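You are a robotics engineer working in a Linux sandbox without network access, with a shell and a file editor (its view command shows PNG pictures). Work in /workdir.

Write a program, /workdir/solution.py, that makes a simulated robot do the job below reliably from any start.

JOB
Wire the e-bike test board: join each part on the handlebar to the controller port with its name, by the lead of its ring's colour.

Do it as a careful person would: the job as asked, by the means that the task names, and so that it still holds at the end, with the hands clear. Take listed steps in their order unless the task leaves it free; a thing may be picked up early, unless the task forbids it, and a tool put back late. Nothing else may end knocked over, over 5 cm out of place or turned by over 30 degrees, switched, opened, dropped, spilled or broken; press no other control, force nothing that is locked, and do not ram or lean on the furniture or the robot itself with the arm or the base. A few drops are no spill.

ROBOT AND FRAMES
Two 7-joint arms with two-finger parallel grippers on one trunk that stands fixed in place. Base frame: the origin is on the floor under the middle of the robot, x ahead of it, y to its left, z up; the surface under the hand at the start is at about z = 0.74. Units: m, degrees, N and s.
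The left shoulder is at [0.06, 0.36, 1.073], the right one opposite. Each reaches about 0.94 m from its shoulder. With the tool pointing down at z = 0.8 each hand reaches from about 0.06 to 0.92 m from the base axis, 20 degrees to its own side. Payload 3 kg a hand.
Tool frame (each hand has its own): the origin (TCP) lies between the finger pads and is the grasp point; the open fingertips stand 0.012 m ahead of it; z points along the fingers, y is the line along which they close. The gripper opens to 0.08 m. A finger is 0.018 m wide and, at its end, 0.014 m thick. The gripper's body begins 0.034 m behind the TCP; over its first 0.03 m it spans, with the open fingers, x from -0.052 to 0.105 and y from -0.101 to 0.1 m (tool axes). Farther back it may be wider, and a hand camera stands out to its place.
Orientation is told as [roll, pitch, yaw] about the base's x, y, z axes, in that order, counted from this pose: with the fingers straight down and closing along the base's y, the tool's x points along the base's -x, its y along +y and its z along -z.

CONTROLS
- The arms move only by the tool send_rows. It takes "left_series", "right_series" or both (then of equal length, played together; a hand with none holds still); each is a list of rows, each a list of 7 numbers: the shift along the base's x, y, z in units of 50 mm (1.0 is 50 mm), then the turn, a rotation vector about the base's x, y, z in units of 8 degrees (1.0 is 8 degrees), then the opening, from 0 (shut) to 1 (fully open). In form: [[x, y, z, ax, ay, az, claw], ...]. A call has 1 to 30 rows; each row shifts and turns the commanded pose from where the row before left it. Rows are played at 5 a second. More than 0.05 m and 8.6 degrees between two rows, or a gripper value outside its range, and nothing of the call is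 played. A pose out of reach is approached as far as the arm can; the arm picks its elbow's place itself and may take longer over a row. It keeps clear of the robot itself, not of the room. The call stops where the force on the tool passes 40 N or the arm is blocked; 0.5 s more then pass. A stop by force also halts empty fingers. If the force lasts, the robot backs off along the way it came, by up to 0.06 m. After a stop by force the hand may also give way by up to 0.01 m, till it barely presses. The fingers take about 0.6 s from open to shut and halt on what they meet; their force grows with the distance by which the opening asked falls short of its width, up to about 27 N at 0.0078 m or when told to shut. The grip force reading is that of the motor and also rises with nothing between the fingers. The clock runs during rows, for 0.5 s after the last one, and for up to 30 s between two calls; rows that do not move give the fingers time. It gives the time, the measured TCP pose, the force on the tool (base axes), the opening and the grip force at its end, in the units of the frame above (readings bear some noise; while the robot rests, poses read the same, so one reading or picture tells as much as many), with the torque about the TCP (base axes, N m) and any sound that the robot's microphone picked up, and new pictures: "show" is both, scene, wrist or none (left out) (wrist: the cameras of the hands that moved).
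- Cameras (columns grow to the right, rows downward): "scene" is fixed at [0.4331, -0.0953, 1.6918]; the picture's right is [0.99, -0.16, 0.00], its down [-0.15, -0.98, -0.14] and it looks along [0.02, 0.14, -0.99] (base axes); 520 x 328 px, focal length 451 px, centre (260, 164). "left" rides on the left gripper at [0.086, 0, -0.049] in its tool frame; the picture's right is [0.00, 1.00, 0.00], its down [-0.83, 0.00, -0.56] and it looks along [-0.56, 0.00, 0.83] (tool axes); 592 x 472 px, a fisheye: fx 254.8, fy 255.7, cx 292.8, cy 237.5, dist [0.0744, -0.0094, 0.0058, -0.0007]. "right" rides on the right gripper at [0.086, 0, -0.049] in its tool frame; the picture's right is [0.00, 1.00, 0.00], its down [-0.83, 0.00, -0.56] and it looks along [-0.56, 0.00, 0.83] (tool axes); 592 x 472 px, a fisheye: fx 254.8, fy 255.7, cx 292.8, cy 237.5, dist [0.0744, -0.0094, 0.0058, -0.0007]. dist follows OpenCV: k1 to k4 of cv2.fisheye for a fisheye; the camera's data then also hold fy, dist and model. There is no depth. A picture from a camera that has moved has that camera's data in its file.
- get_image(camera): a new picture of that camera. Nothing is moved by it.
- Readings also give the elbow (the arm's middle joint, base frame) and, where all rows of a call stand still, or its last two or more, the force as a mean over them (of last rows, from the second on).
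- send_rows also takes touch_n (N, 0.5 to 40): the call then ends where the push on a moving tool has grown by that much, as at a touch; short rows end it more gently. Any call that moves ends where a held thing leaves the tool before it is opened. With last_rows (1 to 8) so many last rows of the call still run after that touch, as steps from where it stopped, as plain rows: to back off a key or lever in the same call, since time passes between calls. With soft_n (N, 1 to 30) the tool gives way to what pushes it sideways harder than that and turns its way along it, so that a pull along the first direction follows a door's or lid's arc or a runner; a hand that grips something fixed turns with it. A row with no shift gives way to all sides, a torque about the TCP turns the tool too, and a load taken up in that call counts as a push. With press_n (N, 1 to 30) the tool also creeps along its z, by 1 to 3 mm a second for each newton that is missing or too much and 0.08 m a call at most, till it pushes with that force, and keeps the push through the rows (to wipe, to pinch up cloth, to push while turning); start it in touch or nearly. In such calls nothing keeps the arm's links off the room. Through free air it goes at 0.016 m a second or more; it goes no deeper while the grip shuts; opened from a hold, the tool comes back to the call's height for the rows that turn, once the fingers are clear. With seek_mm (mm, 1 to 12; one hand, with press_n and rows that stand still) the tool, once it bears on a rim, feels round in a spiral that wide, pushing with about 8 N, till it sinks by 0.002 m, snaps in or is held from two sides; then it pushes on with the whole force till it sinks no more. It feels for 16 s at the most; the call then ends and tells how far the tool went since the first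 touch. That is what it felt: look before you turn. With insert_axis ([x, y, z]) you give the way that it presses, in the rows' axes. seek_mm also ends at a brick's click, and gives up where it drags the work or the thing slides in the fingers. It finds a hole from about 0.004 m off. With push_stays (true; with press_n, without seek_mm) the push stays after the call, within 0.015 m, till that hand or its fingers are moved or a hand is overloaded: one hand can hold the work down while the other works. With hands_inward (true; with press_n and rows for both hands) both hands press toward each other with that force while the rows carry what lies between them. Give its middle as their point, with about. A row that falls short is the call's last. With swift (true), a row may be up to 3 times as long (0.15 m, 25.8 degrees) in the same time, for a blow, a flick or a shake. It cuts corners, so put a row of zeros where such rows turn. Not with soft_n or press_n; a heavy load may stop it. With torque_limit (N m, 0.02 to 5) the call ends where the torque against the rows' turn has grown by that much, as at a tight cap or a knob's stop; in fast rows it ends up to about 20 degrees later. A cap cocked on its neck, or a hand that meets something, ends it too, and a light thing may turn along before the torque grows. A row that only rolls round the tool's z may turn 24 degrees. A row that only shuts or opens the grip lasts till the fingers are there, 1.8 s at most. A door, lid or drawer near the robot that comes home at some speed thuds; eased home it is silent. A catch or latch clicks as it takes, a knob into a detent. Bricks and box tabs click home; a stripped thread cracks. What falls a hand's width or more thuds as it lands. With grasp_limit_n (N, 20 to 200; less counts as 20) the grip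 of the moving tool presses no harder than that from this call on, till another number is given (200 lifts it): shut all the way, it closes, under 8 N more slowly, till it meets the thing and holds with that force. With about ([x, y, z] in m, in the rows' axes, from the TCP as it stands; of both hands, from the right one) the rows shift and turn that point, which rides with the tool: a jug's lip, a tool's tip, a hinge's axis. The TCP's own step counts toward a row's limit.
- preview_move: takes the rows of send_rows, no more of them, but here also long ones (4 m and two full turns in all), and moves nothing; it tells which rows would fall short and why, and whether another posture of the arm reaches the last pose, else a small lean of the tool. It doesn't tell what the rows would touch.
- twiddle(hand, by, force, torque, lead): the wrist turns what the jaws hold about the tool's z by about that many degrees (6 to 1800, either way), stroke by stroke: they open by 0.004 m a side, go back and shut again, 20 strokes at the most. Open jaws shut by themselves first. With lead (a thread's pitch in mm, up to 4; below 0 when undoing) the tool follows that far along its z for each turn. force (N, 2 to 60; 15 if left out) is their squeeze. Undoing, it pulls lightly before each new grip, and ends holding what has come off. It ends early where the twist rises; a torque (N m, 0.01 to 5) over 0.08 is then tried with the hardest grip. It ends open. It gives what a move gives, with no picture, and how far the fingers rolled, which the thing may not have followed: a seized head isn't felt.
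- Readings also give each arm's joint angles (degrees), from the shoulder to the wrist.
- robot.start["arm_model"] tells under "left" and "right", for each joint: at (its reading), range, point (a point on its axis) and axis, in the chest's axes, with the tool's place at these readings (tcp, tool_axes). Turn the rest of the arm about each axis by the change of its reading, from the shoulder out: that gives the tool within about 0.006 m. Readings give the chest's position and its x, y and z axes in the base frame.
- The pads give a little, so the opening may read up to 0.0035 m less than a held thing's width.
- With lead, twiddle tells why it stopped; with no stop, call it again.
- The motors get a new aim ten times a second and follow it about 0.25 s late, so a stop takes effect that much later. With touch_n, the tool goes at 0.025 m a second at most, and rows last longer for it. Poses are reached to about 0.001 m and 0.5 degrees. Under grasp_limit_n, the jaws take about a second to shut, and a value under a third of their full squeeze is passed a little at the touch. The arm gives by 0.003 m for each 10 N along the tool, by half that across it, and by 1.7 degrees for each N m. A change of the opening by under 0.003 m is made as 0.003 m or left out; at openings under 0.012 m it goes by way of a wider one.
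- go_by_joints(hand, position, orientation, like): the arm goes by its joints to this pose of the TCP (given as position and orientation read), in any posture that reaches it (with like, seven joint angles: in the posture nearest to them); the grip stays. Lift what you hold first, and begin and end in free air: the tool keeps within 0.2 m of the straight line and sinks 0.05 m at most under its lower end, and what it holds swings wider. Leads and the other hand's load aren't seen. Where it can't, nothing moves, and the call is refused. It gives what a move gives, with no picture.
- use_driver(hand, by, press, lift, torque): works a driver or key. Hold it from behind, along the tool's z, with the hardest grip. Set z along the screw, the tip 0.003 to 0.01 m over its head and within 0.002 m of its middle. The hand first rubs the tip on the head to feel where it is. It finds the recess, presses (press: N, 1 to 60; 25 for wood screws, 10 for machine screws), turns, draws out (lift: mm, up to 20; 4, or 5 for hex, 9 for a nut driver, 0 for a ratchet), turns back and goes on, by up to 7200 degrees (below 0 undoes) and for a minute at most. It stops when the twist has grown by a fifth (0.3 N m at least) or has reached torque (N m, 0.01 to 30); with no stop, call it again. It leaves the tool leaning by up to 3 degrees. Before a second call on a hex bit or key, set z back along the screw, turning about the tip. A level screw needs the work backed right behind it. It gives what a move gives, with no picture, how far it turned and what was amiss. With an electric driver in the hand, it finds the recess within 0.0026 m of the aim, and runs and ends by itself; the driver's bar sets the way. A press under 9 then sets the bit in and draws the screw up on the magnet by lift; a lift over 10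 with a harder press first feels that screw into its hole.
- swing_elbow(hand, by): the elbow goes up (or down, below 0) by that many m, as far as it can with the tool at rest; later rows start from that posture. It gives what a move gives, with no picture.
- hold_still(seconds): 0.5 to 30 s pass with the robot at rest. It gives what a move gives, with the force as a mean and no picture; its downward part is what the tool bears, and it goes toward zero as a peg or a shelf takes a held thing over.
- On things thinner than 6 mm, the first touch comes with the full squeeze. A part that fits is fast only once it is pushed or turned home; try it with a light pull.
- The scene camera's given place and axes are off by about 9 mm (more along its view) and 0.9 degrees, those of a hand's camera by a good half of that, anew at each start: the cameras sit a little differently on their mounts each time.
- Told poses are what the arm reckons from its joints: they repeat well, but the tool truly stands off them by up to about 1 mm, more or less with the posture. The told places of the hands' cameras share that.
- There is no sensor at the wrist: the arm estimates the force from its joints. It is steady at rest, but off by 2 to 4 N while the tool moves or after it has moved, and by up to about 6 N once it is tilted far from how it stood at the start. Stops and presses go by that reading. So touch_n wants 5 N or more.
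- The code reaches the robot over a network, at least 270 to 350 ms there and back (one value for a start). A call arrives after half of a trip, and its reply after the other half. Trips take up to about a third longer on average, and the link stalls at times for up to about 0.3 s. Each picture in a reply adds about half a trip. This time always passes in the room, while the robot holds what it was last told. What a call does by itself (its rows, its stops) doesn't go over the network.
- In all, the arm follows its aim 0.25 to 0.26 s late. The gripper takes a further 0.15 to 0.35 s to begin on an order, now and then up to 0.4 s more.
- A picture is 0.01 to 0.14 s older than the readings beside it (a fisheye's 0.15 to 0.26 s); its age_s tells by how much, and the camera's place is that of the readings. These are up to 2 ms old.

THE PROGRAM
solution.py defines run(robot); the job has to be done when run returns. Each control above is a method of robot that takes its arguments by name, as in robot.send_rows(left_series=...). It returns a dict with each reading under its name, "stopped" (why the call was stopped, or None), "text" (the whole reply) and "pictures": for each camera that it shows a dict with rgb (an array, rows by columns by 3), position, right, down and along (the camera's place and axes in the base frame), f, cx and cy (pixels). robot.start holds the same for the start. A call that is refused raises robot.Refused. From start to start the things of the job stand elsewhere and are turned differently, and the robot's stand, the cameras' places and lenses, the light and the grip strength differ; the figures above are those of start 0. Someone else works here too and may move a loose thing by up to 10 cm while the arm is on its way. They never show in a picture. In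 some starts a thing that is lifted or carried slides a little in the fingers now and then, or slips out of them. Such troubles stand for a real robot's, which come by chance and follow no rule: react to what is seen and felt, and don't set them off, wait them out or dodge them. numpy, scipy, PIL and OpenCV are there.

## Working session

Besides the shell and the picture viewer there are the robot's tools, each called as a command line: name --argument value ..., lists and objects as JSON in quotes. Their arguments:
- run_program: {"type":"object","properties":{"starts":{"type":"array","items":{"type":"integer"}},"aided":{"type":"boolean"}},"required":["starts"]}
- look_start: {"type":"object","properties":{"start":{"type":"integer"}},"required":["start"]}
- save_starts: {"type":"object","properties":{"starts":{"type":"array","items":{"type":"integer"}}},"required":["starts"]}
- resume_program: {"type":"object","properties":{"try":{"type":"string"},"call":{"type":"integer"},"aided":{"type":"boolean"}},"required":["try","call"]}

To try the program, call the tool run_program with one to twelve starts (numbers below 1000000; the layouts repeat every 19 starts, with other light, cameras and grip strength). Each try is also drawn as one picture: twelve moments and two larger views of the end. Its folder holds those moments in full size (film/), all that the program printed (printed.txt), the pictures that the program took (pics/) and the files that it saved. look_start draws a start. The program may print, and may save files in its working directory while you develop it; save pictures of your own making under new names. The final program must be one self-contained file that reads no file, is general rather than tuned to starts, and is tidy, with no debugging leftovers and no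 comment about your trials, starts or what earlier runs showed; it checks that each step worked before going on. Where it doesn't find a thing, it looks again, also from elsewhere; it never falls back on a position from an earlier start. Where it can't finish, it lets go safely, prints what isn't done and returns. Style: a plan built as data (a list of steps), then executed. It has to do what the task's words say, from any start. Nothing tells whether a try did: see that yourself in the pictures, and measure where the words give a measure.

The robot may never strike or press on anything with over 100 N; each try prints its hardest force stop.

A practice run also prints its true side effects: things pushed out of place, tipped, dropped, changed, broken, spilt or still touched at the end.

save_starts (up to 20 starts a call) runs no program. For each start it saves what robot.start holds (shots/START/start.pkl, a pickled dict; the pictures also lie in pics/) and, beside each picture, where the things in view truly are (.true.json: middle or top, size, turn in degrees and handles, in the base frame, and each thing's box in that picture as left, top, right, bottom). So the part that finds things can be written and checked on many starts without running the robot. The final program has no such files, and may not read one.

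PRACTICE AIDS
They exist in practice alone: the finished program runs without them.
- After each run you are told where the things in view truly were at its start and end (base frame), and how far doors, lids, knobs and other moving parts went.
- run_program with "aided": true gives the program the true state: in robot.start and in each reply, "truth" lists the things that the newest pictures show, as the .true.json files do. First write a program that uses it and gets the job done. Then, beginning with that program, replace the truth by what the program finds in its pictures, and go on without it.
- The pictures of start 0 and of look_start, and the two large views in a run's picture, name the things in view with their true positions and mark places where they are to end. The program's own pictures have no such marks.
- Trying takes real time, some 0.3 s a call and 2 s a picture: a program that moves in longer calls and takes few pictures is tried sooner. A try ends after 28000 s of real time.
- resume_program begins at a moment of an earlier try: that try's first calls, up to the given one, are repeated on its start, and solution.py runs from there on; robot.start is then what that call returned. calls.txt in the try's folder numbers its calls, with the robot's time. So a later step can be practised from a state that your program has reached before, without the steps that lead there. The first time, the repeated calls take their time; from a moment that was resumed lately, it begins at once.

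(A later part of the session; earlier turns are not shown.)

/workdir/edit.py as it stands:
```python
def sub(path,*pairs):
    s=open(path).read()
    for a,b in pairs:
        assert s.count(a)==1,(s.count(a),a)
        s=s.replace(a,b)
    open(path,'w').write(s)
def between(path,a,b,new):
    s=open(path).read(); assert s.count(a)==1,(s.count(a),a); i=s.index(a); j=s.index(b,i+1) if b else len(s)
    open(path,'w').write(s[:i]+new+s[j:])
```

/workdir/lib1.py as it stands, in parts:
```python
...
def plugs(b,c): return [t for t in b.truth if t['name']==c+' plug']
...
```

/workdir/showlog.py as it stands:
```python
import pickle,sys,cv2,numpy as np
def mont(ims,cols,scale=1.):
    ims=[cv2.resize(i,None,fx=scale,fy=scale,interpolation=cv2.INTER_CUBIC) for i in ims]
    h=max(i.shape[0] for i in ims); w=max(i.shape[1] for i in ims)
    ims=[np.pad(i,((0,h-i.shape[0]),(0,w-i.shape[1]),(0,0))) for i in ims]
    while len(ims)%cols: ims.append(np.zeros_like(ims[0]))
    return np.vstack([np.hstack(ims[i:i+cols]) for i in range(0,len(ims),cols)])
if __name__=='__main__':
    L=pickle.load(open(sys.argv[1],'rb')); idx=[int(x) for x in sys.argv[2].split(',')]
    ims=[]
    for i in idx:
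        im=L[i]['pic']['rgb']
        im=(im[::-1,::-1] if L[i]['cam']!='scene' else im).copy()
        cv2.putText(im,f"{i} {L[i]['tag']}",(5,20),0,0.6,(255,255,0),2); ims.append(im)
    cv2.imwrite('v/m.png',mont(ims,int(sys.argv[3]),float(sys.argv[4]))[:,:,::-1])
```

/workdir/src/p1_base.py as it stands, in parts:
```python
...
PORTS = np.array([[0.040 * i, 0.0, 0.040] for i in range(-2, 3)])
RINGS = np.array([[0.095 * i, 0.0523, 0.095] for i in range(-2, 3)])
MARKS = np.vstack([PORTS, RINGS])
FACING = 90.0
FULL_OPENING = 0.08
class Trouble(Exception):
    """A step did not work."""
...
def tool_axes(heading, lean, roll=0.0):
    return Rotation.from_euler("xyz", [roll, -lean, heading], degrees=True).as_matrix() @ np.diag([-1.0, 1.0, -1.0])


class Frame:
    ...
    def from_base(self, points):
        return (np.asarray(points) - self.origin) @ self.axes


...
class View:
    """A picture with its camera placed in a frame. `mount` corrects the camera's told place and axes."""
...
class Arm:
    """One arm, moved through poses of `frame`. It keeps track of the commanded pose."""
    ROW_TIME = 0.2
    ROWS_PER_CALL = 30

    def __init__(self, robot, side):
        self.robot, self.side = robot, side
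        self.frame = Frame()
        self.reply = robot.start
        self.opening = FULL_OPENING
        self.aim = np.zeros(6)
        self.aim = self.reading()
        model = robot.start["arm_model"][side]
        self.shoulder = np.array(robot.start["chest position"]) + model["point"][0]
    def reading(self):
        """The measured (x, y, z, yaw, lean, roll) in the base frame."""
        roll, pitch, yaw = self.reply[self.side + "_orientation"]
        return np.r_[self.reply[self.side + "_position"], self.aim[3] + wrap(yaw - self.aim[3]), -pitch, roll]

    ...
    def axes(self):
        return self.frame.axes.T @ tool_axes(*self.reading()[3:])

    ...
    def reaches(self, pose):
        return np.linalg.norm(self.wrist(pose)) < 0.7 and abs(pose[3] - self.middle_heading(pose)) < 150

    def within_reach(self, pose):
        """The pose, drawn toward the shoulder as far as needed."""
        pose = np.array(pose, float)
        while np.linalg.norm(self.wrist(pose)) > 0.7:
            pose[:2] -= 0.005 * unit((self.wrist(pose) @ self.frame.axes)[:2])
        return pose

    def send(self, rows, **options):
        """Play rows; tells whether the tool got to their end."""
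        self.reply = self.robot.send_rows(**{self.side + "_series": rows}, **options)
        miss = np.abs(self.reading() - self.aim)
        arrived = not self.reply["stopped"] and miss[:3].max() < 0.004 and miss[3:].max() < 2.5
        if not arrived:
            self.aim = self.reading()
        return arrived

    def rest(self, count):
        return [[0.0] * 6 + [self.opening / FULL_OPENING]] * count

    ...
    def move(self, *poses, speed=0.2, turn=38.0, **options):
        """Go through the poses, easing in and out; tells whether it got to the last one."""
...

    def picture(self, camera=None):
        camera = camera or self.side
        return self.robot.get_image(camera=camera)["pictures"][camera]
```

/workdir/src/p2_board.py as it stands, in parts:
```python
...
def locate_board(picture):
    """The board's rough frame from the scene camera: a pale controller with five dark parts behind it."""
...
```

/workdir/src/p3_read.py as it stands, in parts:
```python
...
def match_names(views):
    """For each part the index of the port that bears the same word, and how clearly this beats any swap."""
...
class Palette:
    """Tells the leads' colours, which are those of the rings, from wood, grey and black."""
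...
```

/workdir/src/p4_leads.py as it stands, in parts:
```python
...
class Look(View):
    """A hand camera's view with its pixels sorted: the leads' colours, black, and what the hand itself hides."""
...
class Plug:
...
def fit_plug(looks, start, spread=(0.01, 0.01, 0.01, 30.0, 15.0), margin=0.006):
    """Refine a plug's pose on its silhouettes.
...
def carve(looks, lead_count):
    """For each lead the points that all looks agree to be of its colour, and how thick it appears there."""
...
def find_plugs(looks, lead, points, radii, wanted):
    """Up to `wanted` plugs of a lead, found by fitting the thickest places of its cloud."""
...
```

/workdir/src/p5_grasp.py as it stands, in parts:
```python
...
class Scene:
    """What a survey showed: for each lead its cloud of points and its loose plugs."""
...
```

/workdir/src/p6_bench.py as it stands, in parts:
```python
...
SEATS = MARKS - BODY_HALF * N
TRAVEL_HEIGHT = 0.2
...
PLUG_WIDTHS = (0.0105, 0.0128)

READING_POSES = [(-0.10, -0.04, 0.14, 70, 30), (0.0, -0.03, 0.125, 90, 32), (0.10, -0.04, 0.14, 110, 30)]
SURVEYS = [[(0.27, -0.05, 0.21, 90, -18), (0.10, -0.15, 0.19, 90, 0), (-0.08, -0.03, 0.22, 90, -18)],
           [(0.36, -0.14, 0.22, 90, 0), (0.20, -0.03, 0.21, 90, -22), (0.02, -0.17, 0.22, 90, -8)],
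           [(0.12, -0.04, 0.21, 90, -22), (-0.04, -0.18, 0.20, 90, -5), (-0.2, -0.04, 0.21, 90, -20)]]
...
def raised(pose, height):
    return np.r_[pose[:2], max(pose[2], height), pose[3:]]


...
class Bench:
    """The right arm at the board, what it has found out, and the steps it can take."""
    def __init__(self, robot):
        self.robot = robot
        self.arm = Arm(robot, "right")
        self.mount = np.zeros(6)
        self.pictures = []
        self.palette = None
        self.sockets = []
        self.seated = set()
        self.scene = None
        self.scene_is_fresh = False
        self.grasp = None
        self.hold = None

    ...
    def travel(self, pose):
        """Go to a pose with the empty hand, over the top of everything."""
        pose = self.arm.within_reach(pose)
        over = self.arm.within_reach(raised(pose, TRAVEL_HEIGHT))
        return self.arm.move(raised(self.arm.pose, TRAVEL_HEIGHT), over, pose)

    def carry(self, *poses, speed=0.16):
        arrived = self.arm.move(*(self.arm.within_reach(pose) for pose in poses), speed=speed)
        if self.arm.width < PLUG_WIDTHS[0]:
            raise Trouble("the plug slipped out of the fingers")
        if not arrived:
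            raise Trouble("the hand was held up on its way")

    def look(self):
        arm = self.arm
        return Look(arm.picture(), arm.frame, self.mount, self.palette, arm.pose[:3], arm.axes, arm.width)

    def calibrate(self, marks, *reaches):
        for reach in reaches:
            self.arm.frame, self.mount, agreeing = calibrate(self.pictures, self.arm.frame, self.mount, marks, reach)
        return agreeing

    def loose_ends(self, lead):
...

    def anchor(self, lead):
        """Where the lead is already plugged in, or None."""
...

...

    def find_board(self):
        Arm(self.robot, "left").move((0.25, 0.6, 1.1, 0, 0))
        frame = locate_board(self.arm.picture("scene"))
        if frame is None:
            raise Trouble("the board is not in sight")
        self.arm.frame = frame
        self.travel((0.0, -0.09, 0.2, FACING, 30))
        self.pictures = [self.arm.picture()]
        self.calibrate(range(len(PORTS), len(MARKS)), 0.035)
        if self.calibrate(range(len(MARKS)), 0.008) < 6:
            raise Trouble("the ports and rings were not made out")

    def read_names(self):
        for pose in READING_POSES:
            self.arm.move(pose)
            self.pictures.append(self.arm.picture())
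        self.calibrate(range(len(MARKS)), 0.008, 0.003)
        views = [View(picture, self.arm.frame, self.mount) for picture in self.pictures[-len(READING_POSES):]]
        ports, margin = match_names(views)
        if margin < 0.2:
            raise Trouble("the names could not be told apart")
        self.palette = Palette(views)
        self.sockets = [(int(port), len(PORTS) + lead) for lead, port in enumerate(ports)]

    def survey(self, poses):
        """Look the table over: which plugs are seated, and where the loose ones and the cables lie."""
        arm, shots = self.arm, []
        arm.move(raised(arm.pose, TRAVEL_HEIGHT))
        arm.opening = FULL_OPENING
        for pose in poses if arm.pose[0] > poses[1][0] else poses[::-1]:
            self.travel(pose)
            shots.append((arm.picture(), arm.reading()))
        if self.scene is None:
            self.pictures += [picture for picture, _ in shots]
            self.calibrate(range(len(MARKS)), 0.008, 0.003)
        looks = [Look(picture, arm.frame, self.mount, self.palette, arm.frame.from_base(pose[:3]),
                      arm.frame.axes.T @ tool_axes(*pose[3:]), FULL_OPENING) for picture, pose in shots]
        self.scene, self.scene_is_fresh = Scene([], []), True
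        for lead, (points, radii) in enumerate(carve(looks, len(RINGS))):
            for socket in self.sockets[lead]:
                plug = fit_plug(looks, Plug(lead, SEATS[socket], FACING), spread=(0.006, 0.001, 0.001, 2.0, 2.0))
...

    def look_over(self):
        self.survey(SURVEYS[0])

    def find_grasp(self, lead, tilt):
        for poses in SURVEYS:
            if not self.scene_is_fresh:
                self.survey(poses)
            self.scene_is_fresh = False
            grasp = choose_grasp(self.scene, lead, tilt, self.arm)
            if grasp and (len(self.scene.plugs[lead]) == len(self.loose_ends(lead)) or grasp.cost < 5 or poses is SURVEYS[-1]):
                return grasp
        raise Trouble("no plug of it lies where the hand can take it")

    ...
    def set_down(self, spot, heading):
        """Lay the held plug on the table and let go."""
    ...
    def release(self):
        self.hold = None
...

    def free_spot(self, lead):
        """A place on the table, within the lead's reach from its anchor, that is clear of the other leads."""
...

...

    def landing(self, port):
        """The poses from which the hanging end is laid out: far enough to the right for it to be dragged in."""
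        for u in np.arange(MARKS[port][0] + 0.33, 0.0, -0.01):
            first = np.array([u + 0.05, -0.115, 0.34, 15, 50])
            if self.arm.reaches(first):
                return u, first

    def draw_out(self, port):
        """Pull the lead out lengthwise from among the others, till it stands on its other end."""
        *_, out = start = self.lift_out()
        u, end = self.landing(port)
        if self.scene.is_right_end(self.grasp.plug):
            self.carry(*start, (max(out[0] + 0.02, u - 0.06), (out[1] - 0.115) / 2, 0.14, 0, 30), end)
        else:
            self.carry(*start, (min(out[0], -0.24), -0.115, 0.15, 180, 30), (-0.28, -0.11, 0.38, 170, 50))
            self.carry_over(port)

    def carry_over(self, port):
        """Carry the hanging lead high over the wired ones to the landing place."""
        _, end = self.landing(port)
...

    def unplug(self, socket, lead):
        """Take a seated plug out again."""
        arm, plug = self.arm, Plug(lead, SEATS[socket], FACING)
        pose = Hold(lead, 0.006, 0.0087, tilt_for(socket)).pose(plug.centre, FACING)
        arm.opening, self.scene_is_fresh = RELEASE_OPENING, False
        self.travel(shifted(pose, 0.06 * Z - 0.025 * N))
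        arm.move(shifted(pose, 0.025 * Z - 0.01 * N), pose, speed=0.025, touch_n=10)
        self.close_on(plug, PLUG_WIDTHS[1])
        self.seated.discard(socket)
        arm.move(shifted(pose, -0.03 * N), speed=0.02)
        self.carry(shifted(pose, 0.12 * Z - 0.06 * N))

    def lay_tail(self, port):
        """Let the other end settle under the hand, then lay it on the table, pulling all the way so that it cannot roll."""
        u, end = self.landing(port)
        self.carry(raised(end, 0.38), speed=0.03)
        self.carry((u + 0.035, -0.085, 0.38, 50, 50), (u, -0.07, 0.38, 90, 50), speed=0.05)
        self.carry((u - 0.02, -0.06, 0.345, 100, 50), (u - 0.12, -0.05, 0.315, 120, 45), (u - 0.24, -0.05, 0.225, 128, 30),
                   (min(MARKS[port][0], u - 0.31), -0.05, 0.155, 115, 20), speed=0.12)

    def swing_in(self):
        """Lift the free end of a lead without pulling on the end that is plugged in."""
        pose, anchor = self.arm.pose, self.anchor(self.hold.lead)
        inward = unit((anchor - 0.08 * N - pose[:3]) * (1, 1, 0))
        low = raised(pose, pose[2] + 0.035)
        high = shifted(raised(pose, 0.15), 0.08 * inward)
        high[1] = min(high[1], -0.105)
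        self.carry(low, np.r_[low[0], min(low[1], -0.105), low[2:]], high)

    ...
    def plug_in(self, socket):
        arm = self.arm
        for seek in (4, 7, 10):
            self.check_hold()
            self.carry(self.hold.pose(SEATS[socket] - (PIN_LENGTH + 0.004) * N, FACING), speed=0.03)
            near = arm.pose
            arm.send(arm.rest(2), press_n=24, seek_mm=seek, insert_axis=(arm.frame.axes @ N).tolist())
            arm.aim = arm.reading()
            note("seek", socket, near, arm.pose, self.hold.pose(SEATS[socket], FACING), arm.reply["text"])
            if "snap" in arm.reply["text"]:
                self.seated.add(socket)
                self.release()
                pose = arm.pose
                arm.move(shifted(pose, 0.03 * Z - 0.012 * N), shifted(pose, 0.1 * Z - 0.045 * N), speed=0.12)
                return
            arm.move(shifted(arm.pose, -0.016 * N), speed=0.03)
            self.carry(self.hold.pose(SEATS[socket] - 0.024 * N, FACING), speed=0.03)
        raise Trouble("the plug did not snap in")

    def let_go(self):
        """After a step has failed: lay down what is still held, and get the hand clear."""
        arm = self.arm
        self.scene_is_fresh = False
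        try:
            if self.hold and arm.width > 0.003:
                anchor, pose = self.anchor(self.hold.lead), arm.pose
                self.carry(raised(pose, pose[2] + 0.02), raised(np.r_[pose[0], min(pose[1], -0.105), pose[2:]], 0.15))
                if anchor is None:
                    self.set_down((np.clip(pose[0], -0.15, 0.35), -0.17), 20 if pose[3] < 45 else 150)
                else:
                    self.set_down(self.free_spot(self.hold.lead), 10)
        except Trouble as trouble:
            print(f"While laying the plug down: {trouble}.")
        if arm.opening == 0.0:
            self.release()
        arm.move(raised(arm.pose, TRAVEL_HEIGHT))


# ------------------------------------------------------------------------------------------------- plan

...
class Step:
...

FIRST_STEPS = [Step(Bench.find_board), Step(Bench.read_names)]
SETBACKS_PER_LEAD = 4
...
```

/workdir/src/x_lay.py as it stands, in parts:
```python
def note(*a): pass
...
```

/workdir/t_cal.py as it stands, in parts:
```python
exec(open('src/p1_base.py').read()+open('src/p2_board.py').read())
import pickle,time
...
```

```bash
cd /workdir && cat src/p2_board.py src/p3_read.py src/dev_rec.py tl.py vw.py edit.py build.py xb.sh; ls runs
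```

```text
# ------------------------------------------------------------------------------------------------ board

def locate_board(picture):
    """The board's rough frame from the scene camera: a pale controller with five dark parts behind it."""
    view, step = View(picture, Frame()), 0.005
    xs, ys = np.arange(0.1, 1.15, step), np.arange(-0.65, 0.65, step)
    typical = np.median(view.rgb.max(2))
    low, high = (view.sample(plane((TABLE_HEIGHT + z) * Z, U, N, xs, ys), outside=90).astype(np.float32) + 1
                 for z in (0.066, 0.121))
    pale = ramp(low[..., 2] / low.max(2), 0.7, 0.8) * ramp(low.max(2) / typical, 0.4, 1.4)
    dark = ramp(high.max(2) / typical, 0.8, 0.5)
    x, y = np.meshgrid(span(0.26, step), span(0.26, step))

    def contrast(image, inside, outside):
        return cv2.filter2D(image, -1, (inside / inside.sum() - outside / outside.sum()).astype(np.float32))

    found = []
    for yaw in range(-135, 45, 3):
        cos, sin, _ = direction(yaw)
        u, n = x * cos + y * sin, y * cos - x * sin
        top = (abs(u) < 0.103) & (abs(n - 0.025) < 0.023)
        rim = (abs(u) < 0.16) & (abs(n + 0.006) < 0.054) & ((abs(u) > 0.112) | (n < -0.025))
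        parts = (abs(u) < 0.22) & (abs((u + 0.0475) % 0.095 - 0.0475) < 0.027) & (abs(n - 0.073) < 0.019)
        beside = (abs(u) < 0.22) & (abs(abs(n - 0.06) - 0.09) < 0.02)
        _, score, _, (column, row) = cv2.minMaxLoc(contrast(pale, top, rim) + contrast(dark, parts, beside))
        found.append((score, xs[column], ys[row], yaw))
    score, x, y, yaw = max(found)
    return Frame((x, y, TABLE_HEIGHT), yaw) if score > 1.15 else None


def find_mark(view, index, reach):
    """The pixel of a port (a dark dot) or a ring (a coloured circle) within `reach` of its expected place."""
    is_ring, step = index >= len(PORTS), 0.0004
    size = 0.014 if is_ring else 0.006
    offsets = span(size + reach, step)
    patch = view.sample(plane(MARKS[index], U, Z, offsets, offsets)).astype(np.float32)
    radius = np.hypot(*np.meshgrid(span(size, step), span(size, step)))
    if is_ring:
        image, model = np.ptp(patch, axis=2), ramp(abs(radius - 0.0095), 0.0035, 0.0005)
    else:
        image, model = patch.mean(2), ramp(radius, 0.0018, 0.0044)
    scores = cv2.matchTemplate(image, model.astype(np.float32), cv2.TM_CCOEFF_NORMED)
    _, best, _, (column, row) = cv2.minMaxLoc(scores)
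    if best < 0.75 or not (0 < row < len(scores) - 1 and 0 < column < len(scores) - 1):
        return None
    shift = [(at - len(scores) // 2 + 0.5 * (a - c) / min(a - 2 * b + c, -1e-9)) * step
             for at, (a, b, c) in ((column, scores[row, column - 1:column + 2]), (row, scores[row - 1:row + 2, column]))]
    return view.project(MARKS[index] + shift[0] * U + shift[1] * Z)


def calibrate(pictures, frame, mount, marks, reach):
    """Fit the board's frame and the hand camera's mount to the marks seen. Also gives the number that agree."""
    sightings = []
    for picture in pictures:
        view = View(picture, frame, mount)
        seen = {index: find_mark(view, index, reach) for index in marks}
        seen = {index: pixel for index, pixel in seen.items() if pixel is not None}
        if seen:
            sightings.append((picture, MARKS[list(seen)], np.array(list(seen.values()))))
    if not sightings:
        return frame, mount, 0

    def misses(x):
        board = Frame(x[:3], math.degrees(x[3]))
        return np.vstack([View(picture, board, x[4:]).project(points) - pixels for picture, points, pixels in sightings])

    def residuals(x):
        return np.r_[misses(x).ravel(), x[4:7] / 0.02, x[7:] / 0.03]

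    x = np.r_[frame.origin, math.radians(frame.yaw), mount]
    for loss in ("soft_l1", "cauchy"):
        x = optimize.least_squares(residuals, x, loss=loss, f_scale=0.5, x_scale=0.01).x
    agreeing = int((np.linalg.norm(misses(x), axis=1) < 1.0).sum())
    return Frame(x[:3], math.degrees(x[3])), x[4:], agreeing


def inked_stretch(profile, gap):
    """The slice of a profile that holds its strongest run of ink; gaps shorter than `gap` are bridged."""
    inked = profile > 0.5 * (np.percentile(profile, 75) + profile.min())
    runs, count = ndimage.label(ndimage.binary_closing(np.pad(inked, gap), np.ones(gap))[gap:-gap])
    if not count:
        return slice(None)
    return ndimage.find_objects(runs)[np.argmax(ndimage.sum(profile, runs, range(1, count + 1)))][0]


def word_image(view, centre, half_width, half_height, ink_sign):
    """The word on an upright face, cut to its ink and scaled to a fixed size, and its width over its height."""
    step = 0.00025
    grey = view.sample(plane(centre, U, -Z, span(half_width, step), span(half_height, step))).mean(2)
    ink = ndimage.white_tophat(ink_sign * grey, size=(round(1.4 * half_height / step), round(half_height / step)))
    ink = ink[inked_stretch(ink.std(1), 2)]
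    ink = ink[:, inked_stretch(np.sqrt((ink ** 2).mean(0)), 12)]
    word = cv2.resize(ink.astype(np.float32), (96, 16), interpolation=cv2.INTER_AREA)
    return cv2.GaussianBlur(word, (0, 0), 1.5), ink.shape[1] / ink.shape[0]


def match_names(views):
    """For each part the index of the port that bears the same word, and how clearly this beats any swap."""
    parts = [[word_image(view, ring + 0.0185 * Z, 0.0275, 0.007, 1) for view in views] for ring in RINGS]
    ports = [[word_image(view, port + 0.018 * Z, 0.0195, 0.0055, -1) for view in views] for port in PORTS]

    def likeness(part, port):
        shape = cv2.matchTemplate(part[0][1:-1, 2:-2], port[0], cv2.TM_CCOEFF_NORMED).max()
        return shape - 0.5 * abs(math.log(part[1] / port[1]))

    table = np.array([[max(likeness(a, b) for a in part for b in port) for port in ports] for part in parts])
    order = optimize.linear_sum_assignment(-table)[1]
    chosen = table[:, order]
    gain = chosen.diagonal()[:, None] + chosen.diagonal() - chosen - chosen.T
    return order, gain[~np.eye(len(order), dtype=bool)].min()


class Palette:
    """Tells the leads' colours, which are those of the rings, from wood, grey and black."""
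    HUES = {"red": 0, "orange": 25, "yellow": 50, "green": 130, "blue": 220, "purple": 290}

    def __init__(self, views):
        def median(points):
            return np.median(np.vstack([view.sample(points).reshape(-1, 3) for view in views]), 0)

        self.white = median(plane(0.026 * Z, U, Z, span(0.09, 0.002), span(0.006, 0.002)))
        self.wood = median(plane(-0.06 * N, U, N, span(0.12, 0.003), span(0.04, 0.003)))
        circle = 0.0095 * np.array([[math.cos(a), 0.0, math.sin(a)] for a in np.arange(0, 6.28, 0.2)])
        rings = np.array([median((ring + circle)[None]) for ring in RINGS])
        self.tints = self.tint(rings)
        hues = cv2.cvtColor((rings / self.white).astype(np.float32)[None], cv2.COLOR_RGB2HSV)[0, :, 0]
        self.names = [min(self.HUES, key=lambda name: abs(wrap(self.HUES[name] - hue))) for hue in hues]

    def tint(self, rgb):
        """Chromaticity, with that of the wood at zero; very dark pixels tend there too."""
        balanced = (rgb + 0.02 * self.wood) / self.white
        wood = self.wood / self.white
        return (balanced / balanced.sum(-1, keepdims=True) - wood / wood.sum()).astype(np.float32)

    def classify(self, rgb):
        """For each lead an image of how much of each pixel it covers, and one of how black the pixel is."""
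        smooth = cv2.GaussianBlur(rgb.astype(np.float32), (0, 0), 0.6)
        tint, grey = self.tint(smooth), self.tint(self.white)
        bases = np.clip(self.tints @ grey / (grey @ grey), 0, 1)[:, None] * grey
        nearness = tint @ unit(self.tints).T
        closest = nearness.argmax(2)
        brightness = smooth.max(2) / self.wood.max()
        lit, gloss = ramp(smooth.max(2), 14, 30), np.clip(brightness / 1.1, 1.0, 1.5)
        covers = []
        for lead, (pure, base) in enumerate(zip(self.tints, bases)):
            share = (tint - base) @ (pure - base) / ((pure - base) @ (pure - base))
            covers.append((ramp(share * gloss, 0.2, 0.7) * (closest == lead) * lit).astype(np.float32))
        return covers, ramp(brightness, 0.75, 0.35).astype(np.float32)


import pickle as _pickle, traceback as _tb, time as _time, dataclasses as _dc
_NOTES = []; _R = [None]
def _plain(x):
    if isinstance(x, Step): return (x.action.__name__, x.arguments, x.lead)
    if isinstance(x, Frame): return (x.origin.copy(), x.yaw)
    if _dc.is_dataclass(x): return {k: _plain(v) for k, v in vars(x).items()}
    if isinstance(x, (list, tuple)): return [_plain(v) for v in x]
    if isinstance(x, np.ndarray): return x.copy()
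    return x
def note(*a): _NOTES.append((len(_R[0].calls), *_plain(a)))
class _Rec:
    def __init__(s, robot):
        s._r = robot; s.start = dict(robot.start); s.Refused = robot.Refused; s.calls = []
        s.start.setdefault('arm_model', {'left': {'point': [[0.06, 0.36, 0]]}, 'right': {'point': [[0.06, -0.36, 0]]}})
    def __getattr__(s, name):
        f = getattr(s._r, name)
        def call(**kw):
            import inspect
            where = [fr.function for fr in inspect.stack(0)[1:7]]
            r = f(**kw)
            s.calls.append((name, kw, dict(r), where))
            return r
        return call
_real_run = run
def run(robot):
    rec = _R[0] = _Rec(robot); t0 = _time.time()
    try:
        _real_run(rec)
    except Exception:
        print(_tb.format_exc()[-400:])
    finally:
        print('real s', round(_time.time() - t0), 'cpu', round(_time.process_time()), 'sim', max([c[2].get('t', 0) for c in rec.calls] + [0]))
        _pickle.dump((rec.start, rec.calls, _NOTES), open('rec.pkl', 'wb'))
from dev import *
import numpy as np
exec(src('p1_base'))
np.set_printoptions(suppress=True,precision=1,linewidth=220)
names=['orange','yellow','green','blue','red']
def I(v): return '('+','.join(f'{x:.0f}' for x in v)+')'
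def F(v): return '('+','.join(f'{x:.1f}' for x in v)+')'
def pose(p): return I(np.r_[p[:3]*1e3,p[3:]])
def timeline(run,verbose=0,lo=0,hi=10**9):
    st,calls,notes=load(run)
    fr=[n for n in notes if n[1]=='scene']; f=Frame(*fr[-1][3]) if fr else Frame()
    def truth(i,lead,near=None):
        for c in calls[:i][::-1]:
            if c[0]=='get_image' and 'truth' in c[2]:
                t=true_plugs(c[2]['truth'],f,names[lead])
                if near is None: return t
                return min(t,key=lambda t:np.linalg.norm(t[0]-near)) if t else None
        return [] if near is None else None
    def tp(t): return I(np.r_[t[0]*1e3,wrap(t[1]),t[2]]) if t else '-'
    def pl(p): return I(np.r_[p['centre']*1e3,wrap(p['heading']),p['pitch']])+f"{p['score']:.2f}"
    def T(i): return next((c[2]['t'] for c in calls[:i][::-1] if 't' in c[2]),0)
    lead=None; seats=[]; done=0
    for n in notes+[(len(calls),'end')]:
        i,k=n[:2]
        for j in range(done,i):
            name,kw,r,where=calls[j]
            if not lo<=j<=hi: continue
            odd=name=='send_rows' and 'press_n' not in kw and (r.get('stopped') or 'heard' in r['text'])
            if name=='send_rows' and 'right_series' in kw and (odd or verbose):
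                o=r['right_orientation']; heard=[l for l in r['text'].split('\n') if l.startswith('heard')]
                print(f"    #{j} t{r['t']:.0f} {'/'.join(w for w in where[1:4] if w not in('move','run','execute'))} {pose(np.r_[f.from_base(r['right_position']),wrap(o[2]-f.yaw),-o[1],o[0]])} F{I(np.array(r['right_ft_force'])@f.axes)} w{r['right_gripper_width']*1e3:.1f} {(r['stopped'] or '').split(':',1)[-1][:45]} {heard or ''}")
            elif name=='get_image' and verbose and lead is not None and 'truth' in r: print(f'    #{j} {kw["camera"]}',*[tp(t) for t in truth(j+1,lead)])
        done=i
        if k=='step': lead=n[2][2]
        if not lo<=i<=hi: seats=[]; continue
        if k=='step':
            if n[2][0] in('take',) or verbose: print(f'#{i} t{T(i):.0f}',n[2][0],n[2][1],names[lead] if lead is not None else '')
        elif k=='seat':
            if (n[4] and (n[6]<0.45 or abs(n[5][1])>0.003)) or (not n[4] and n[6]>0.3): seats.append(f"{n[3]}{'*' if n[4] else '?'}{n[5][1]*1e3:.1f}/{n[6]:.2f}")
        elif k=='scene':
            ps=n[2]['plugs']; print(f'  #{i} sv',''.join(str(len(p)) for p in ps),' '.join(seats),end=' '); seats=[]
            loose=lambda ts:[t for t in ts if np.linalg.norm(MARKS-0.014*N-t[0],axis=1).min()>0.004]
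            print(*(['found',*[pl(p) for p in ps[lead]],'true',*[tp(t) for t in loose(truth(i,lead))]] if lead is not None else []))
        elif k=='hover':
            g=n[2]; print(f"  #{i} hover {'sq' if g['square'] else 'pinch'} {pose(g['pose'])} o{g['opening']*1e3:.0f} c{g['cost']:.1f} fit {pl(n[3])} true {tp(truth(i,lead,g['plug']['centre']))}")
        elif k=='hold':
            h,p,q=n[2:5]; t=truth(i,lead,p[:3]); rel=lambda c:F(np.array([c[0]-p[0],c[1]-p[1],p[2]-c[2]])*1e3)
            print(f"  #{i} hold ({h['ahead']*1e3:.1f},{h['below']*1e3:.1f},p{p[4]-h['tilt']:.0f}) fit {rel(q['centre'])} p{q['pitch']:.0f} {q['score']:.2f}"+(f" true {rel(t[0])} p{t[2]:.0f}" if t else ''))
        elif k=='seek':
            s,near,end,want,text=n[2:7]; print(f"  #{i} seek {s} end-want {F((end-want)[:3]*1e3)} {'SNAP' if 'snap' in text else 'NO'} {T(i)-T(i-1):.0f}s")
        elif k=='column':
            if abs(n[3])>1e-6: print(f'  column {n[3]*1e3:.0f}')
        elif k!='end': print('  ',k,*n[2:])
if __name__=='__main__': timeline(sys.argv[1],*map(int,sys.argv[2:]))
from dev import *
import cv2,numpy as np
# vw.py run idx,idx,... cols scale
st,calls,notes=load(sys.argv[1]); ims=[]
for i in map(int,sys.argv[2].split(',')):
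    while calls[i][0]!='get_image': i+=1
    cam=calls[i][1]['camera']; im=calls[i][2]['pictures'][cam]['rgb']
    im=(im[::-1,::-1][:, 50:-50] if cam!='scene' else im).copy()
    im=np.clip(im*min(2.0,150/np.percentile(im.max(2),80)),0,255).astype(np.uint8)
    cv2.putText(im,str(i),(5,20),0,0.6,(255,255,0),2); ims.append(im)
cv2.imwrite('v/m.png',mont(ims,int(sys.argv[3]),float(sys.argv[4]))[:,:,::-1])
def sub(path,*pairs):
    s=open(path).read()
    for a,b in pairs:
        assert s.count(a)==1,(s.count(a),a)
        s=s.replace(a,b)
    open(path,'w').write(s)
def between(path,a,b,new):
    s=open(path).read(); assert s.count(a)==1,(s.count(a),a); i=s.index(a); j=s.index(b,i+1) if b else len(s)
    open(path,'w').write(s[:i]+new+s[j:])
import sys
parts=sys.argv[1:]
open('/workdir/solution.py','w').write(''.join(open(f'/workdir/src/{p}.py').read() for p in parts))
python build.py "$@" && sed -i 's/model = robot.start\["arm_model"\]\[side\]/model = {"point": [[0.06, -0.36, 0]]}/' solution.py
002_start0
003_start0
004_start0
005_start0
006_start0
007_start0
007_start1
007_start10
007_start11
007_start2
007_start3
007_start4
007_start5
007_start6
007_start7
007_start8
007_start9
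008_start0
008_start10
008_start3
008_start4
009_start0
010_start0
011_start0
011_start10
011_start3
011_start4
012_start0
013_start0
013_start1
013_start14
013_start3
014_start14
015_start14
016_start0
```

View /workdir/start0/pics/000_scene.png

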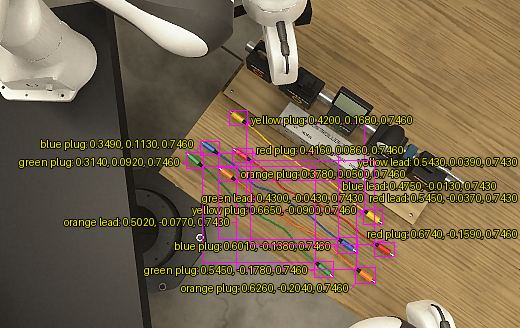

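```bash
cd /workdir && cat src/x_lay.py src/x_dbg.py; cat dev.py; cat runs/016_start0/printed.txt | head -50; python tl.py 011_start3 | head -120
```

```text
def note(*a): pass
V = [[(-0.11, -0.06, 0.34, 120, 45), (-0.22, -0.065, 0.27, 140, 30), (-0.31, -0.065, 0.18, 140, 20), (-0.33, -0.055, 0.15, 115, 20)],
     [(-0.10, -0.03, 0.335, 95, 45), (-0.20, -0.02, 0.265, 95, 30), (-0.27, -0.02, 0.2, 95, 20), (-0.31, -0.04, 0.15, 90, 20)],
     [(-0.12, -0.06, 0.345, 125, 40), (-0.24, -0.08, 0.27, 160, 20), (-0.33, -0.085, 0.16, 160, 20), (-0.33, -0.06, 0.15, 120, 20)]]
def run(robot):
    b = Bench(robot); arm = b.arm
    b.find_board(); b.read_names(); b.look_over(); b.take(2, 20); f = arm.frame
    def show():
        truth = robot.get_image(camera='scene')['truth']
        ps = [(f.from_base(t['centre']), wrap(t['yaw'] + 135), t['tilt'] - 90) for t in truth if t['name'] == 'green plug']
        ps = [p for p in ps if np.linalg.norm(p[0] - arm.pose[:3]) > 0.03]
        return ' '.join('%d,%d,%d h%d' % (*(p[0] * 1e3), p[1]) for p in ps)
    b.draw_out(4); u, end = b.landing(4); print('T', round(u, 2))
    for gap in (0.29, 0.33, 0.41):
        out = []
        for v in V:
            up = u - gap
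            b.carry(raised(end, 0.372), speed=0.03)
            b.carry((u + 0.035, -0.085, 0.366, 50, 50), (u, -0.07, 0.358, 90, 50), speed=0.04)
            b.carry(*[(u + p[0], *p[1:]) for p in v[:-1]], (min(u + v[-1][0], up), *v[-1][1:]), speed=0.11)
            b.carry((up, -0.054, 0.15, 90, 20), (up, -0.044, 0.06, 90, 20))
            out.append(show())
            b.carry((up, -0.05, 0.2, 90, 20), (up + 0.06, -0.05, 0.40, 70, 50), (up + 0.1, -0.1, 0.345, 15, 50), end)
        print('port', round(up, 2), ' | '.join(out))


def run(robot):
    arm = Arm(robot, 'right')
    f = arm.frame = Frame((0.5717, 0.0563, 0.74), -45); u = 0.41
    def say(): print(np.round(arm.pose, 3), np.round(arm.reading()[5], 1), arm.reply['right_joint angles'], arm.reply['right_elbow'], [l[:200] for l in arm.reply['text'].split('\n') if not l.startswith(('left', 'right_', 'chest', 'right joints'))])
    say()
    arm.move((0.1, -0.15, 0.28, 90, 0)); say()
    arm.reply = robot.swing_elbow(hand='right', by=0.3); say()
    for like in ([20, 10, 0, 120, 0, 48, -20], [60, 30, -60, 120, 20, 48, -20], [20, 10, 0, 120, 0, 48, -20]):
        try:
            arm.reply = robot.go_by_joints(hand='right', position=f.to_base((0.1, -0.15, 0.28)).tolist(), orientation=[0, 0, 45], like=like); say()
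        except robot.Refused as e: print(e)
    arm.aim = arm.reading()
    arm.move((0.1, -0.15, 0.19, 90, 0)); say()
import pickle,sys,time,glob
from showlog import mont
def src(*parts):
    return ''.join(open(f'/workdir/src/{p}.py').read() for p in parts)
def load(run): return pickle.load(open(f'/workdir/runs/{run}/rec.pkl','rb'))
def pics_of(calls,cam='right'):
    out=[]; last=None
    for name,kw,r,where in calls:
        if name=='get_image':
            if kw['camera']==cam: out.append(dict(r['pictures'][cam],truth=r.get('truth'),read=last,where=where))
        elif 't' in r: last=r
    return out
def look_of(G,p,f,m,pal):
    r=p['read']; o=r['right_orientation']
    return G['Look'](p,f,m,pal,f.from_base(r['right_position']),f.axes.T@G['tool_axes'](o[2],-o[1],o[0]),r['right_gripper_width'])
def true_plugs(truth,f,name):
    return [(f.from_base(t['centre']),t['yaw']+90-f.yaw,t['tilt']-90) for t in truth if t['name']==name+' plug']
[ 0.101 -0.149  0.19  90.3   -0.   ] 0.0 [-77.3, -44.5, 99.2, 125.8, 53.5, 59.5, -54.2] [0.089, -0.117, 1.2891] ['t: 199.9']
[ 0.1  -0.15  0.28 89.8   0.1 ] -0.1 [-69.8, -42.1, 86.2, 122.4, 45.8, 68.8, -50.0] [0.065, -0.1368, 1.3109] ['t: 201.7']
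[ 0.1  -0.15  0.28 89.7  -0.  ] -0.1 [-70.4, -7.2, 95.9, 125.5, 8.7, 54.0, -24.3] [0.1211, -0.2871, 1.385] ['t: 203.6', 'right hand out of reach, approached as far as the arm can: row 1']
[ 0.1   -0.149  0.28  90.1    0.1  ] -0.2 [5.7, 0.9, 21.1, 125.5, -0.6, 53.5, -18.0] [0.138, -0.322, 1.3881] ['t: 207.3']
[ 0.1  -0.15  0.28 90.1  -0.2 ] 0.2 [63.6, 1.2, -37.1, 125.4, 1.0, 53.9, -19.1] [0.1368, -0.317, 1.3881] ['t: 210.5']
[ 0.1  -0.15  0.28 90.1  -0.2 ] 0.2 [63.6, 1.2, -37.0, 125.3, 1.0, 53.9, -19.1] [0.1368, -0.317, 1.3881] ['t: 212.7']
[ 0.101 -0.15   0.19  90.1    0.1  ] -0.2 [61.0, 10.8, -34.4, 130.0, 8.9, 41.3, -24.7] [0.162, -0.2721, 1.3711] ['t: 214.6']
  #17 sv 22222  
#17 t26 take (2, 20.0) green
  #19 hover sq (150,-166,15,1,20) o22 c0.1 fit (156,-167,6,1,-1)0.70 true (156,-167,6,1,0)
  #28 hold (6.9,7.9,p0) fit (0.6,3.8,7.0) p-1 0.48 true (-0.9,6.9,7.8) p0
  #30 seek 4 end-want (-0.6,0.2,-0.6) SNAP 5s
#32 t84 take (2, 28.0) green
  #39 sv 22022  found true (81,-261,-132,-112,-86)
  #46 sv 22022  found true (81,-261,-132,-112,-86)
  #53 sv 22022  found true (81,-261,-132,-112,-86)
  #61 sv 22022  found true (81,-261,-132,-112,-86)
    #64 t156 unplug (80,-50,48,90,20,0) F(3,-2,-2) w11.8  ['heard: pop']
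  #74 hold (6.1,7.8,p0) fit (0.2,4.8,8.1) p-1 0.52 true (0.2,5.4,8.0) p0
  #76 seek 4 end-want (-0.3,-3.9,3.6) NO 18s
  #79 hold (6.1,7.8,p-0) fit (1.0,-3.1,8.0) p-7 0.48 true (0.1,4.1,9.7) p-6
  #81 seek 4 end-want (-0.5,-2.8,3.0) NO 6s
  #84 hold (6.1,7.8,p0) fit (0.5,-1.0,8.3) p-6 0.47 true (-0.3,4.8,9.3) p-5
  #86 seek 4 end-want (-0.2,1.6,2.1) SNAP 7s
#88 t230 take (2, 28.0) green
  #95 sv 22022  found true (81,-260,-132,-114,-86)
  #102 sv 22022  found true (81,-260,-132,-114,-86)
  #109 sv 22022  found true (81,-260,-132,-114,-86)
  #117 sv 22022  found true (81,-260,-132,-114,-86)
#117 t279 take (0, 20.0) orange
  #119 hover sq (222,-139,15,1,20) o22 c0.0 fit (227,-140,6,1,-0)0.73 true (227,-140,7,1,0)
  #128 hold (5.7,8.2,p-0) fit (0.9,8.2,10.1) p-1 0.67 true (0.1,4.4,9.2) p0
  #130 seek 1 end-want (-0.3,1.4,0.3) SNAP 6s
#132 t330 take (0, 28.0) orange
  #139 sv 02022  found true (100,-258,-88,-79,-79)
  #146 sv 02022  found true (100,-258,-88,-79,-79)
  #153 sv 02022  found true (100,-258,-88,-79,-79)
  #161 sv 02022  found true (100,-258,-88,-79,-79)
    #164 t400 unplug (-39,-49,48,90,20,-0) F(-0,-0,-2) w12.0  ['heard: pop']
  #174 hold (5.8,7.9,p0) fit (0.5,7.2,8.9) p-0 0.64 true (-1.0,5.2,8.6) p0
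  #176 seek 1 end-want (-0.5,0.6,0.3) SNAP 5s
#178 t437 take (0, 28.0) orange
  #185 sv 12022  found (217,-127,6,21,0)0.91 true (216,-128,7,22,0)
  #187 hover sq (212,-129,16,21,28) o22 c0.0 fit (216,-128,6,22,-1)0.92 true (216,-128,7,22,0)
  #193 hold (5.5,8.9,p-0) fit (0.4,6.2,5.2) p13 0.53 true (-0.2,4.2,9.7) p0
  #195 seek 5 end-want (-0.5,1.9,0.0) SNAP 6s
#197 t482 take (3, 20.0) blue
  #204 sv 02022  found (-209,-123,6,178,0)0.90 (145,-128,6,-0,0)0.86 true (-212,-123,7,179,0) (144,-129,7,-1,0)
  #206 hover sq (139,-128,15,-0,20) o22 c0.0 fit (144,-130,6,-1,-1)0.80 true (144,-129,7,-1,0)
  column 5
  #215 hold (6.9,8.5,p-0) fit (0.1,0.8,7.0) p-2 0.53 true (0.1,6.9,8.6) p0
  #217 seek 2 end-want (-0.4,0.4,-0.2) SNAP 5s
#219 t536 take (3, 28.0) blue
  #226 sv 02012  found (252,-128,6,20,0)0.90 true (251,-129,7,21,0)
  #228 hover sq (246,-130,16,20,28) o22 c0.0 fit (251,-129,6,21,-0)0.85 true (251,-129,7,21,0)
  #234 hold (5.7,8.1,p0) fit (0.6,5.4,4.6) p11 0.48 true (-0.5,5.4,7.7) p0
  #236 seek 8 end-want (-0.2,0.4,0.0) SNAP 6s
    #241 t587 unplug (80,-49,48,90,20,0) F(0,-1,-0) w12.0  ['heard: pop']
  #251 hold (6.1,8.2,p-0) fit (0.4,-0.9,6.8) p-3 0.50 true (-0.6,5.4,7.8) p-2
  #253 seek 4 end-want (-0.5,0.5,0.4) SNAP 5s
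#255 t624 take (2, 28.0) green
  #262 sv 02102  found (337,-175,6,-1,0)0.90 true (336,-176,7,-0,0)
  #264 hover sq (331,-175,16,-1,28) o22 c0.0 fit (335,-176,6,-1,-1)0.85 true (336,-176,7,-0,0)
  #270 hold (7.3,9.1,p-0) fit (1.1,8.0,5.9) p12 0.65 true (0.0,6.8,9.7) p1
  #272 seek 7 end-want (-0.3,0.8,0.0) SNAP 5s
#274 t668 take (1, 20.0) yellow
  #281 sv 02002  found (-158,-27,6,178,0)0.89 (196,-38,6,-2,0)0.86 true (-160,-28,7,178,0) (196,-39,7,-2,0)
  #283 hover pinch (199,-39,15,-22,-20) o27 c1.9 fit (196,-40,6,-2,0)0.94 true (196,-39,7,-2,0)
    #287 t699 set_down/take (302,-109,27,-0,-20,0) F(1,-1,1) w11.8  the force on the tool changed by as much as  
  #296 sv 02001  found (301,-109,18,-9,1)0.88 (-47,-41,6,171,0)0.93 true (-49,-42,6,170,0) (300,-110,19,-10,0)
  #298 hover sq (295,-108,27,-9,21) o22 c0.2 fit (302,-111,18,-10,1)0.86 true (300,-110,19,-10,0)
  #307 hold (5.9,7.1,p-0) fit (0.4,2.3,5.8) p-1 0.68 true (0.0,5.8,6.1) p-1
  #309 seek 0 end-want (-0.8,0.4,-0.7) SNAP 4s
#311 t756 take (1, 28.0) yellow
  #318 sv 01002  found (167,-127,6,20,0)0.90 true (166,-128,7,21,0)
  #320 hover sq (161,-129,16,20,28) o22 c0.0 fit (166,-128,6,20,-0)0.91 true (166,-128,7,21,0)
  #326 hold (6.0,9.1,p0) fit (0.4,8.7,5.9) p13 0.64 true (-0.3,5.3,9.4) p0
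  #328 seek 6 end-want (-0.3,1.4,0.2) SNAP 5s
#330 t798 take (4, 20.0) red
  #337 sv 00002 6*3.7/0.54 found (321,-112,6,-3,0)0.84 (-24,-36,6,159,0)0.79 true (-26,-37,7,160,0) (321,-112,7,-5,0)
  #339 hover sq (315,-111,15,-3,20) o22 c0.1 fit (321,-113,6,-4,-1)0.79 true (321,-112,7,-5,0)
  column -55
  #348 hold (4.9,8.0,p0) fit (0.4,5.3,9.1) p-1 0.60 true (-0.2,4.2,8.1) p1
  #350 seek 3 end-want (-0.4,0.5,-0.5) SNAP 5s
#352 t851 take (4, 28.0) red
  #359 sv 00001 6*3.1/0.50 found (241,-134,6,37,0)0.90 true (239,-136,7,39,0)
  #361 hover sq (236,-138,16,37,28) o22 c0.0 fit (240,-136,6,38,-1)0.90 true (239,-136,7,39,0)
  #367 hold (6.2,8.7,p0) fit (0.3,8.3,4.9) p13 0.58 true (-0.3,4.7,8.0) p0
  #369 seek 9 end-want (-0.4,0.7,-0.5) SNAP 4s
  #378 sv 00000  found true
```

```bash
cd /workdir && cp -r src src_bak1 && cat > e1.py <<'EOF'
from edit import *
P='src/p1_base.py'
between(P,'    def send(self, rows, **options):','    def rest(self, count):','''    def is_at_aim(self):
        miss = np.abs(self.reading() - self.aim)
        return miss[:3].max() < 0.004 and miss[3:].max() < 2.5

    def send(self, rows, **options):
        """Play rows; tells whether the tool got to their end."""
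        self.reply = self.robot.send_rows(**{self.side + "_series": rows}, **options)
        if not (self.reply["stopped"] or options or self.is_at_aim()):
            self.reply = self.robot.send_rows(**{self.side + "_series": self.rest(2)})
        arrived = not self.reply["stopped"] and self.is_at_aim()
        if not arrived:
            self.aim = self.reading()
        return arrived

''')
sub(P,('''    def picture(self, camera=None):''','''    def unwind(self):
        """Bring the elbow back up and the joints back to their middles, in free air."""
        self.move(np.r_[self.frame.from_base(self.REST), 45.0 - self.frame.yaw, 0.0])
        if np.abs(np.subtract(self.reply[self.side + "_joint angles"], self.REST_JOINTS)).max() > 20:
            try:
                self.reply = self.robot.go_by_joints(hand=self.side, position=self.REST, orientation=[0, 0, 45],
                                                     like=self.REST_JOINTS)
            except self.robot.Refused:
                self.reply = self.robot.swing_elbow(hand=self.side, by=0.3)
            self.aim = self.reading()

    def picture(self, camera=None):'''),
('''    ROWS_PER_CALL = 30
''','''    ROWS_PER_CALL = 30
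    REST, REST_JOINTS = [0.66, -0.15, 1.04], [19, 15, 0, 105, 0, 58, -26]
'''))

P='src/p6_bench.py'
sub(P,('''READING_POSES = [(-0.10, -0.04, 0.14, 70, 30), (0.0, -0.03, 0.125, 90, 32), (0.10, -0.04, 0.14, 110, 30)]
''','''ASIDE_POSES = [(0.25, 0.6, 1.1, 0, 0), (0.3, -0.6, 1.1, 0, 0)]
OVERVIEW_POSES = [(0.0, -0.09, 0.2, 90, 30), (0.06, -0.13, 0.22, 95, 30), (-0.06, -0.11, 0.18, 85, 35)]
READINGS = [[(-0.10, -0.04, 0.14, 70, 30), (0.0, -0.03, 0.125, 90, 32), (0.10, -0.04, 0.14, 110, 30)],
            [(0.07, -0.03, 0.13, 100, 35), (0.0, -0.05, 0.14, 90, 38), (-0.07, -0.03, 0.13, 80, 35)]]
'''),
('''        self.seated = set()
''','''        self.snapped = set()
        self.seated = set()
'''))
between(P,'    def carry(self, *poses, speed=0.16):','    def look(self):','''    def carry(self, *poses, speed=0.16):
        """Go through poses with a plug in the fingers. A pose that the arm falls a little short of will do."""
        arm = self.arm
        poses = [arm.within_reach(pose) for pose in poses]
        arrived = arm.move(*poses, speed=speed)
        if not (arrived or arm.reply["stopped"]):
            nearest = np.argmin([np.linalg.norm(pose[:3] - arm.pose[:3]) for pose in poses])
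            arrived = arm.move(*poses[nearest:], speed=speed / 2) or np.linalg.norm(poses[-1][:3] - arm.pose[:3]) < 0.01
        if arm.width < PLUG_WIDTHS[0]:
            raise Trouble("the plug slipped out of the fingers")
        if not arrived:
            raise Trouble("the hand was held up on its way")

''')
between(P,'    def find_board(self):','    def look_over(self):','''    def find_board(self):
        """Find the board in the scene camera's picture, with first one arm out of the way and then both."""
        for arm, pose in zip((Arm(self.robot, "left"), self.arm), ASIDE_POSES):
            arm.move(pose)
            frame = locate_board(arm.picture("scene"))
            if frame is not None:
                self.arm.frame = frame
                return
        raise Trouble("the board is not in sight")

    def find_sockets(self):
        rough = self.arm.frame
        for pose in OVERVIEW_POSES:
            self.arm.frame, self.mount = rough, np.zeros(6)
            self.travel(pose)
            self.pictures = [self.arm.picture()]
            self.calibrate(range(len(PORTS), len(MARKS)), 0.035)
            if self.calibrate(range(len(MARKS)), 0.008) >= 6:
                return
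        raise Trouble("the ports and rings were not made out")

    def read_names(self):
        """Pair each part with the port of its name, and learn the rings' colours."""
        first = len(self.pictures)
        for poses in READINGS:
            for pose in poses:
                self.arm.move(pose)
                self.pictures.append(self.arm.picture())
            self.calibrate(range(len(MARKS)), 0.008, 0.003)
            views = [View(picture, self.arm.frame, self.mount) for picture in self.pictures[first:]]
            ports, margin = match_names(views)
            note("names", ports, round(margin, 2))
            if margin > (0.1 if poses is READINGS[-1] else 0.25):
                self.palette = Palette(views)
                self.sockets = [(int(port), len(PORTS) + lead) for lead, port in enumerate(ports)]
                return
        raise Trouble("the names could not be told apart")

    def survey(self, poses):
        """Look the table over: which plugs are seated, and where the loose ones and the cables lie."""
        arm, shots = self.arm, []
        arm.move(raised(arm.pose, TRAVEL_HEIGHT))
        arm.opening = FULL_OPENING
        arm.unwind()
        for pose in poses:
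            self.travel(pose)
            shots.append((arm.picture(), arm.reading()))
        if self.scene is None:
            self.pictures += [picture for picture, _ in shots]
            self.calibrate(range(len(MARKS)), 0.008, 0.003)
        looks = [Look(picture, arm.frame, self.mount, self.palette, arm.frame.from_base(pose[:3]),
                      arm.frame.axes.T @ tool_axes(*pose[3:]), FULL_OPENING) for picture, pose in shots]
        self.scene, self.scene_is_fresh, self.seated = Scene([], []), True, set()
        for lead, (points, radii) in enumerate(carve(looks, len(RINGS))):
            for socket in self.snapped.intersection(self.sockets[lead]):
                plug = fit_plug(looks, Plug(lead, SEATS[socket], FACING), spread=(0.006, 0.001, 0.001, 2.0, 2.0))
                note("seat", lead, socket, True, plug.centre - SEATS[socket], plug.score)
                if plug.score > 0.12 and np.linalg.norm(plug.centre - SEATS[socket]) < 0.009:
                    self.seated.add(socket)
                    radii = radii * (np.linalg.norm(points - SEATS[socket], axis=1) > 0.022)
                    self.scene.fixtures.append((MARKS[socket] - (0.007, 0.04, 0.007), MARKS[socket] + (0.007, 0, 0.007)))
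            self.scene.clouds.append(points)
            self.scene.plugs.append(find_plugs(looks, lead, points, radii, len(self.loose_ends(lead))))
        note("scene", self.scene, arm.frame, self.mount)

''')
between(P,'    def look_over(self):','    def find_grasp(','''    def look_over(self):
        """Survey the table; a plug that seems to have left its socket is looked at again from elsewhere."""
        for poses in SURVEYS[:2]:
            self.survey(poses)
            if self.seated == self.snapped:
                break
        self.snapped = set(self.seated)

''')
between(P,'    def landing(self, port):','    def draw_out(','''    def landing(self, port):
        """Where the hanging end is laid out from: far enough to the right for it to be dragged in."""
        for u in np.arange(MARKS[port][0] + 0.33, 0.0, -0.01):
            first = np.array([u + 0.05, -0.115, 0.34, 15, 50])
            if self.arm.reaches(first):
                return u, first

''')
between(P,'    def lay_tail(self, port):','    def swing_in(self):','''    def lay_tail(self, port):
        """Let the other end come under the hand, then lay it on the table, pulling all the way so that it cannot roll."""
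        u, end = self.landing(port)
        self.carry(raised(end, 0.372), speed=0.03)
        self.carry((u + 0.035, -0.085, 0.366, 50, 50), (u, -0.07, 0.358, 90, 50), speed=0.04)
        self.carry((u - 0.11, -0.06, 0.34, 120, 45), (u - 0.22, -0.065, 0.27, 140, 30), (u - 0.31, -0.065, 0.18, 140, 20),
                   (min(u - 0.33, MARKS[port][0]), -0.055, 0.15, 115, 20), speed=0.11)

''')
sub(P,('''        self.seated.discard(socket)
''','''        self.snapped.discard(socket)
        self.seated.discard(socket)
'''),('''                self.seated.add(socket)
                self.release()''','''                self.snapped.add(socket)
                self.seated.add(socket)
                self.release()'''),
('FIRST_STEPS = [Step(Bench.find_board), Step(Bench.read_names)]','FIRST_STEPS = [Step(Bench.find_board), Step(Bench.find_sockets), Step(Bench.read_names)]'))
between(P,'    def let_go(self):','# ------------------------------------------------------------------------------------------------- plan','''    def lay_down(self):
        """Lay the held plug where its lead stays on the table."""
        lead, pose = self.hold.lead, self.arm.pose
        self.carry(np.r_[pose[0], min(pose[1], -0.06), pose[2:]], raised(np.r_[pose[0], min(pose[1], -0.105), pose[2:]], 0.15))
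        if self.anchor(lead) is not None:
            self.set_down(self.free_spot(lead), 10)
        else:
            self.carry_over(0)
            self.lay_tail(0)
            self.set_down((-0.11, -0.11), 170)

    def let_go(self):
        """After a step has failed: lay down what is still held, and get the hand clear."""
        arm = self.arm
        self.scene_is_fresh = False
        try:
            if self.hold and arm.width > PLUG_WIDTHS[0]:
                self.lay_down()
        except Trouble as trouble:
            print(f"While laying the plug down: {trouble}.")
        if arm.opening == 0.0:
            self.release()
        arm.move(raised(arm.pose, TRAVEL_HEIGHT))


''')
EOF
python e1.py && python build.py p1_base p2_board p3_read p4_leads p5_grasp p6_bench dev_rec && python -c "import solution"
```

```text
(no output)
```

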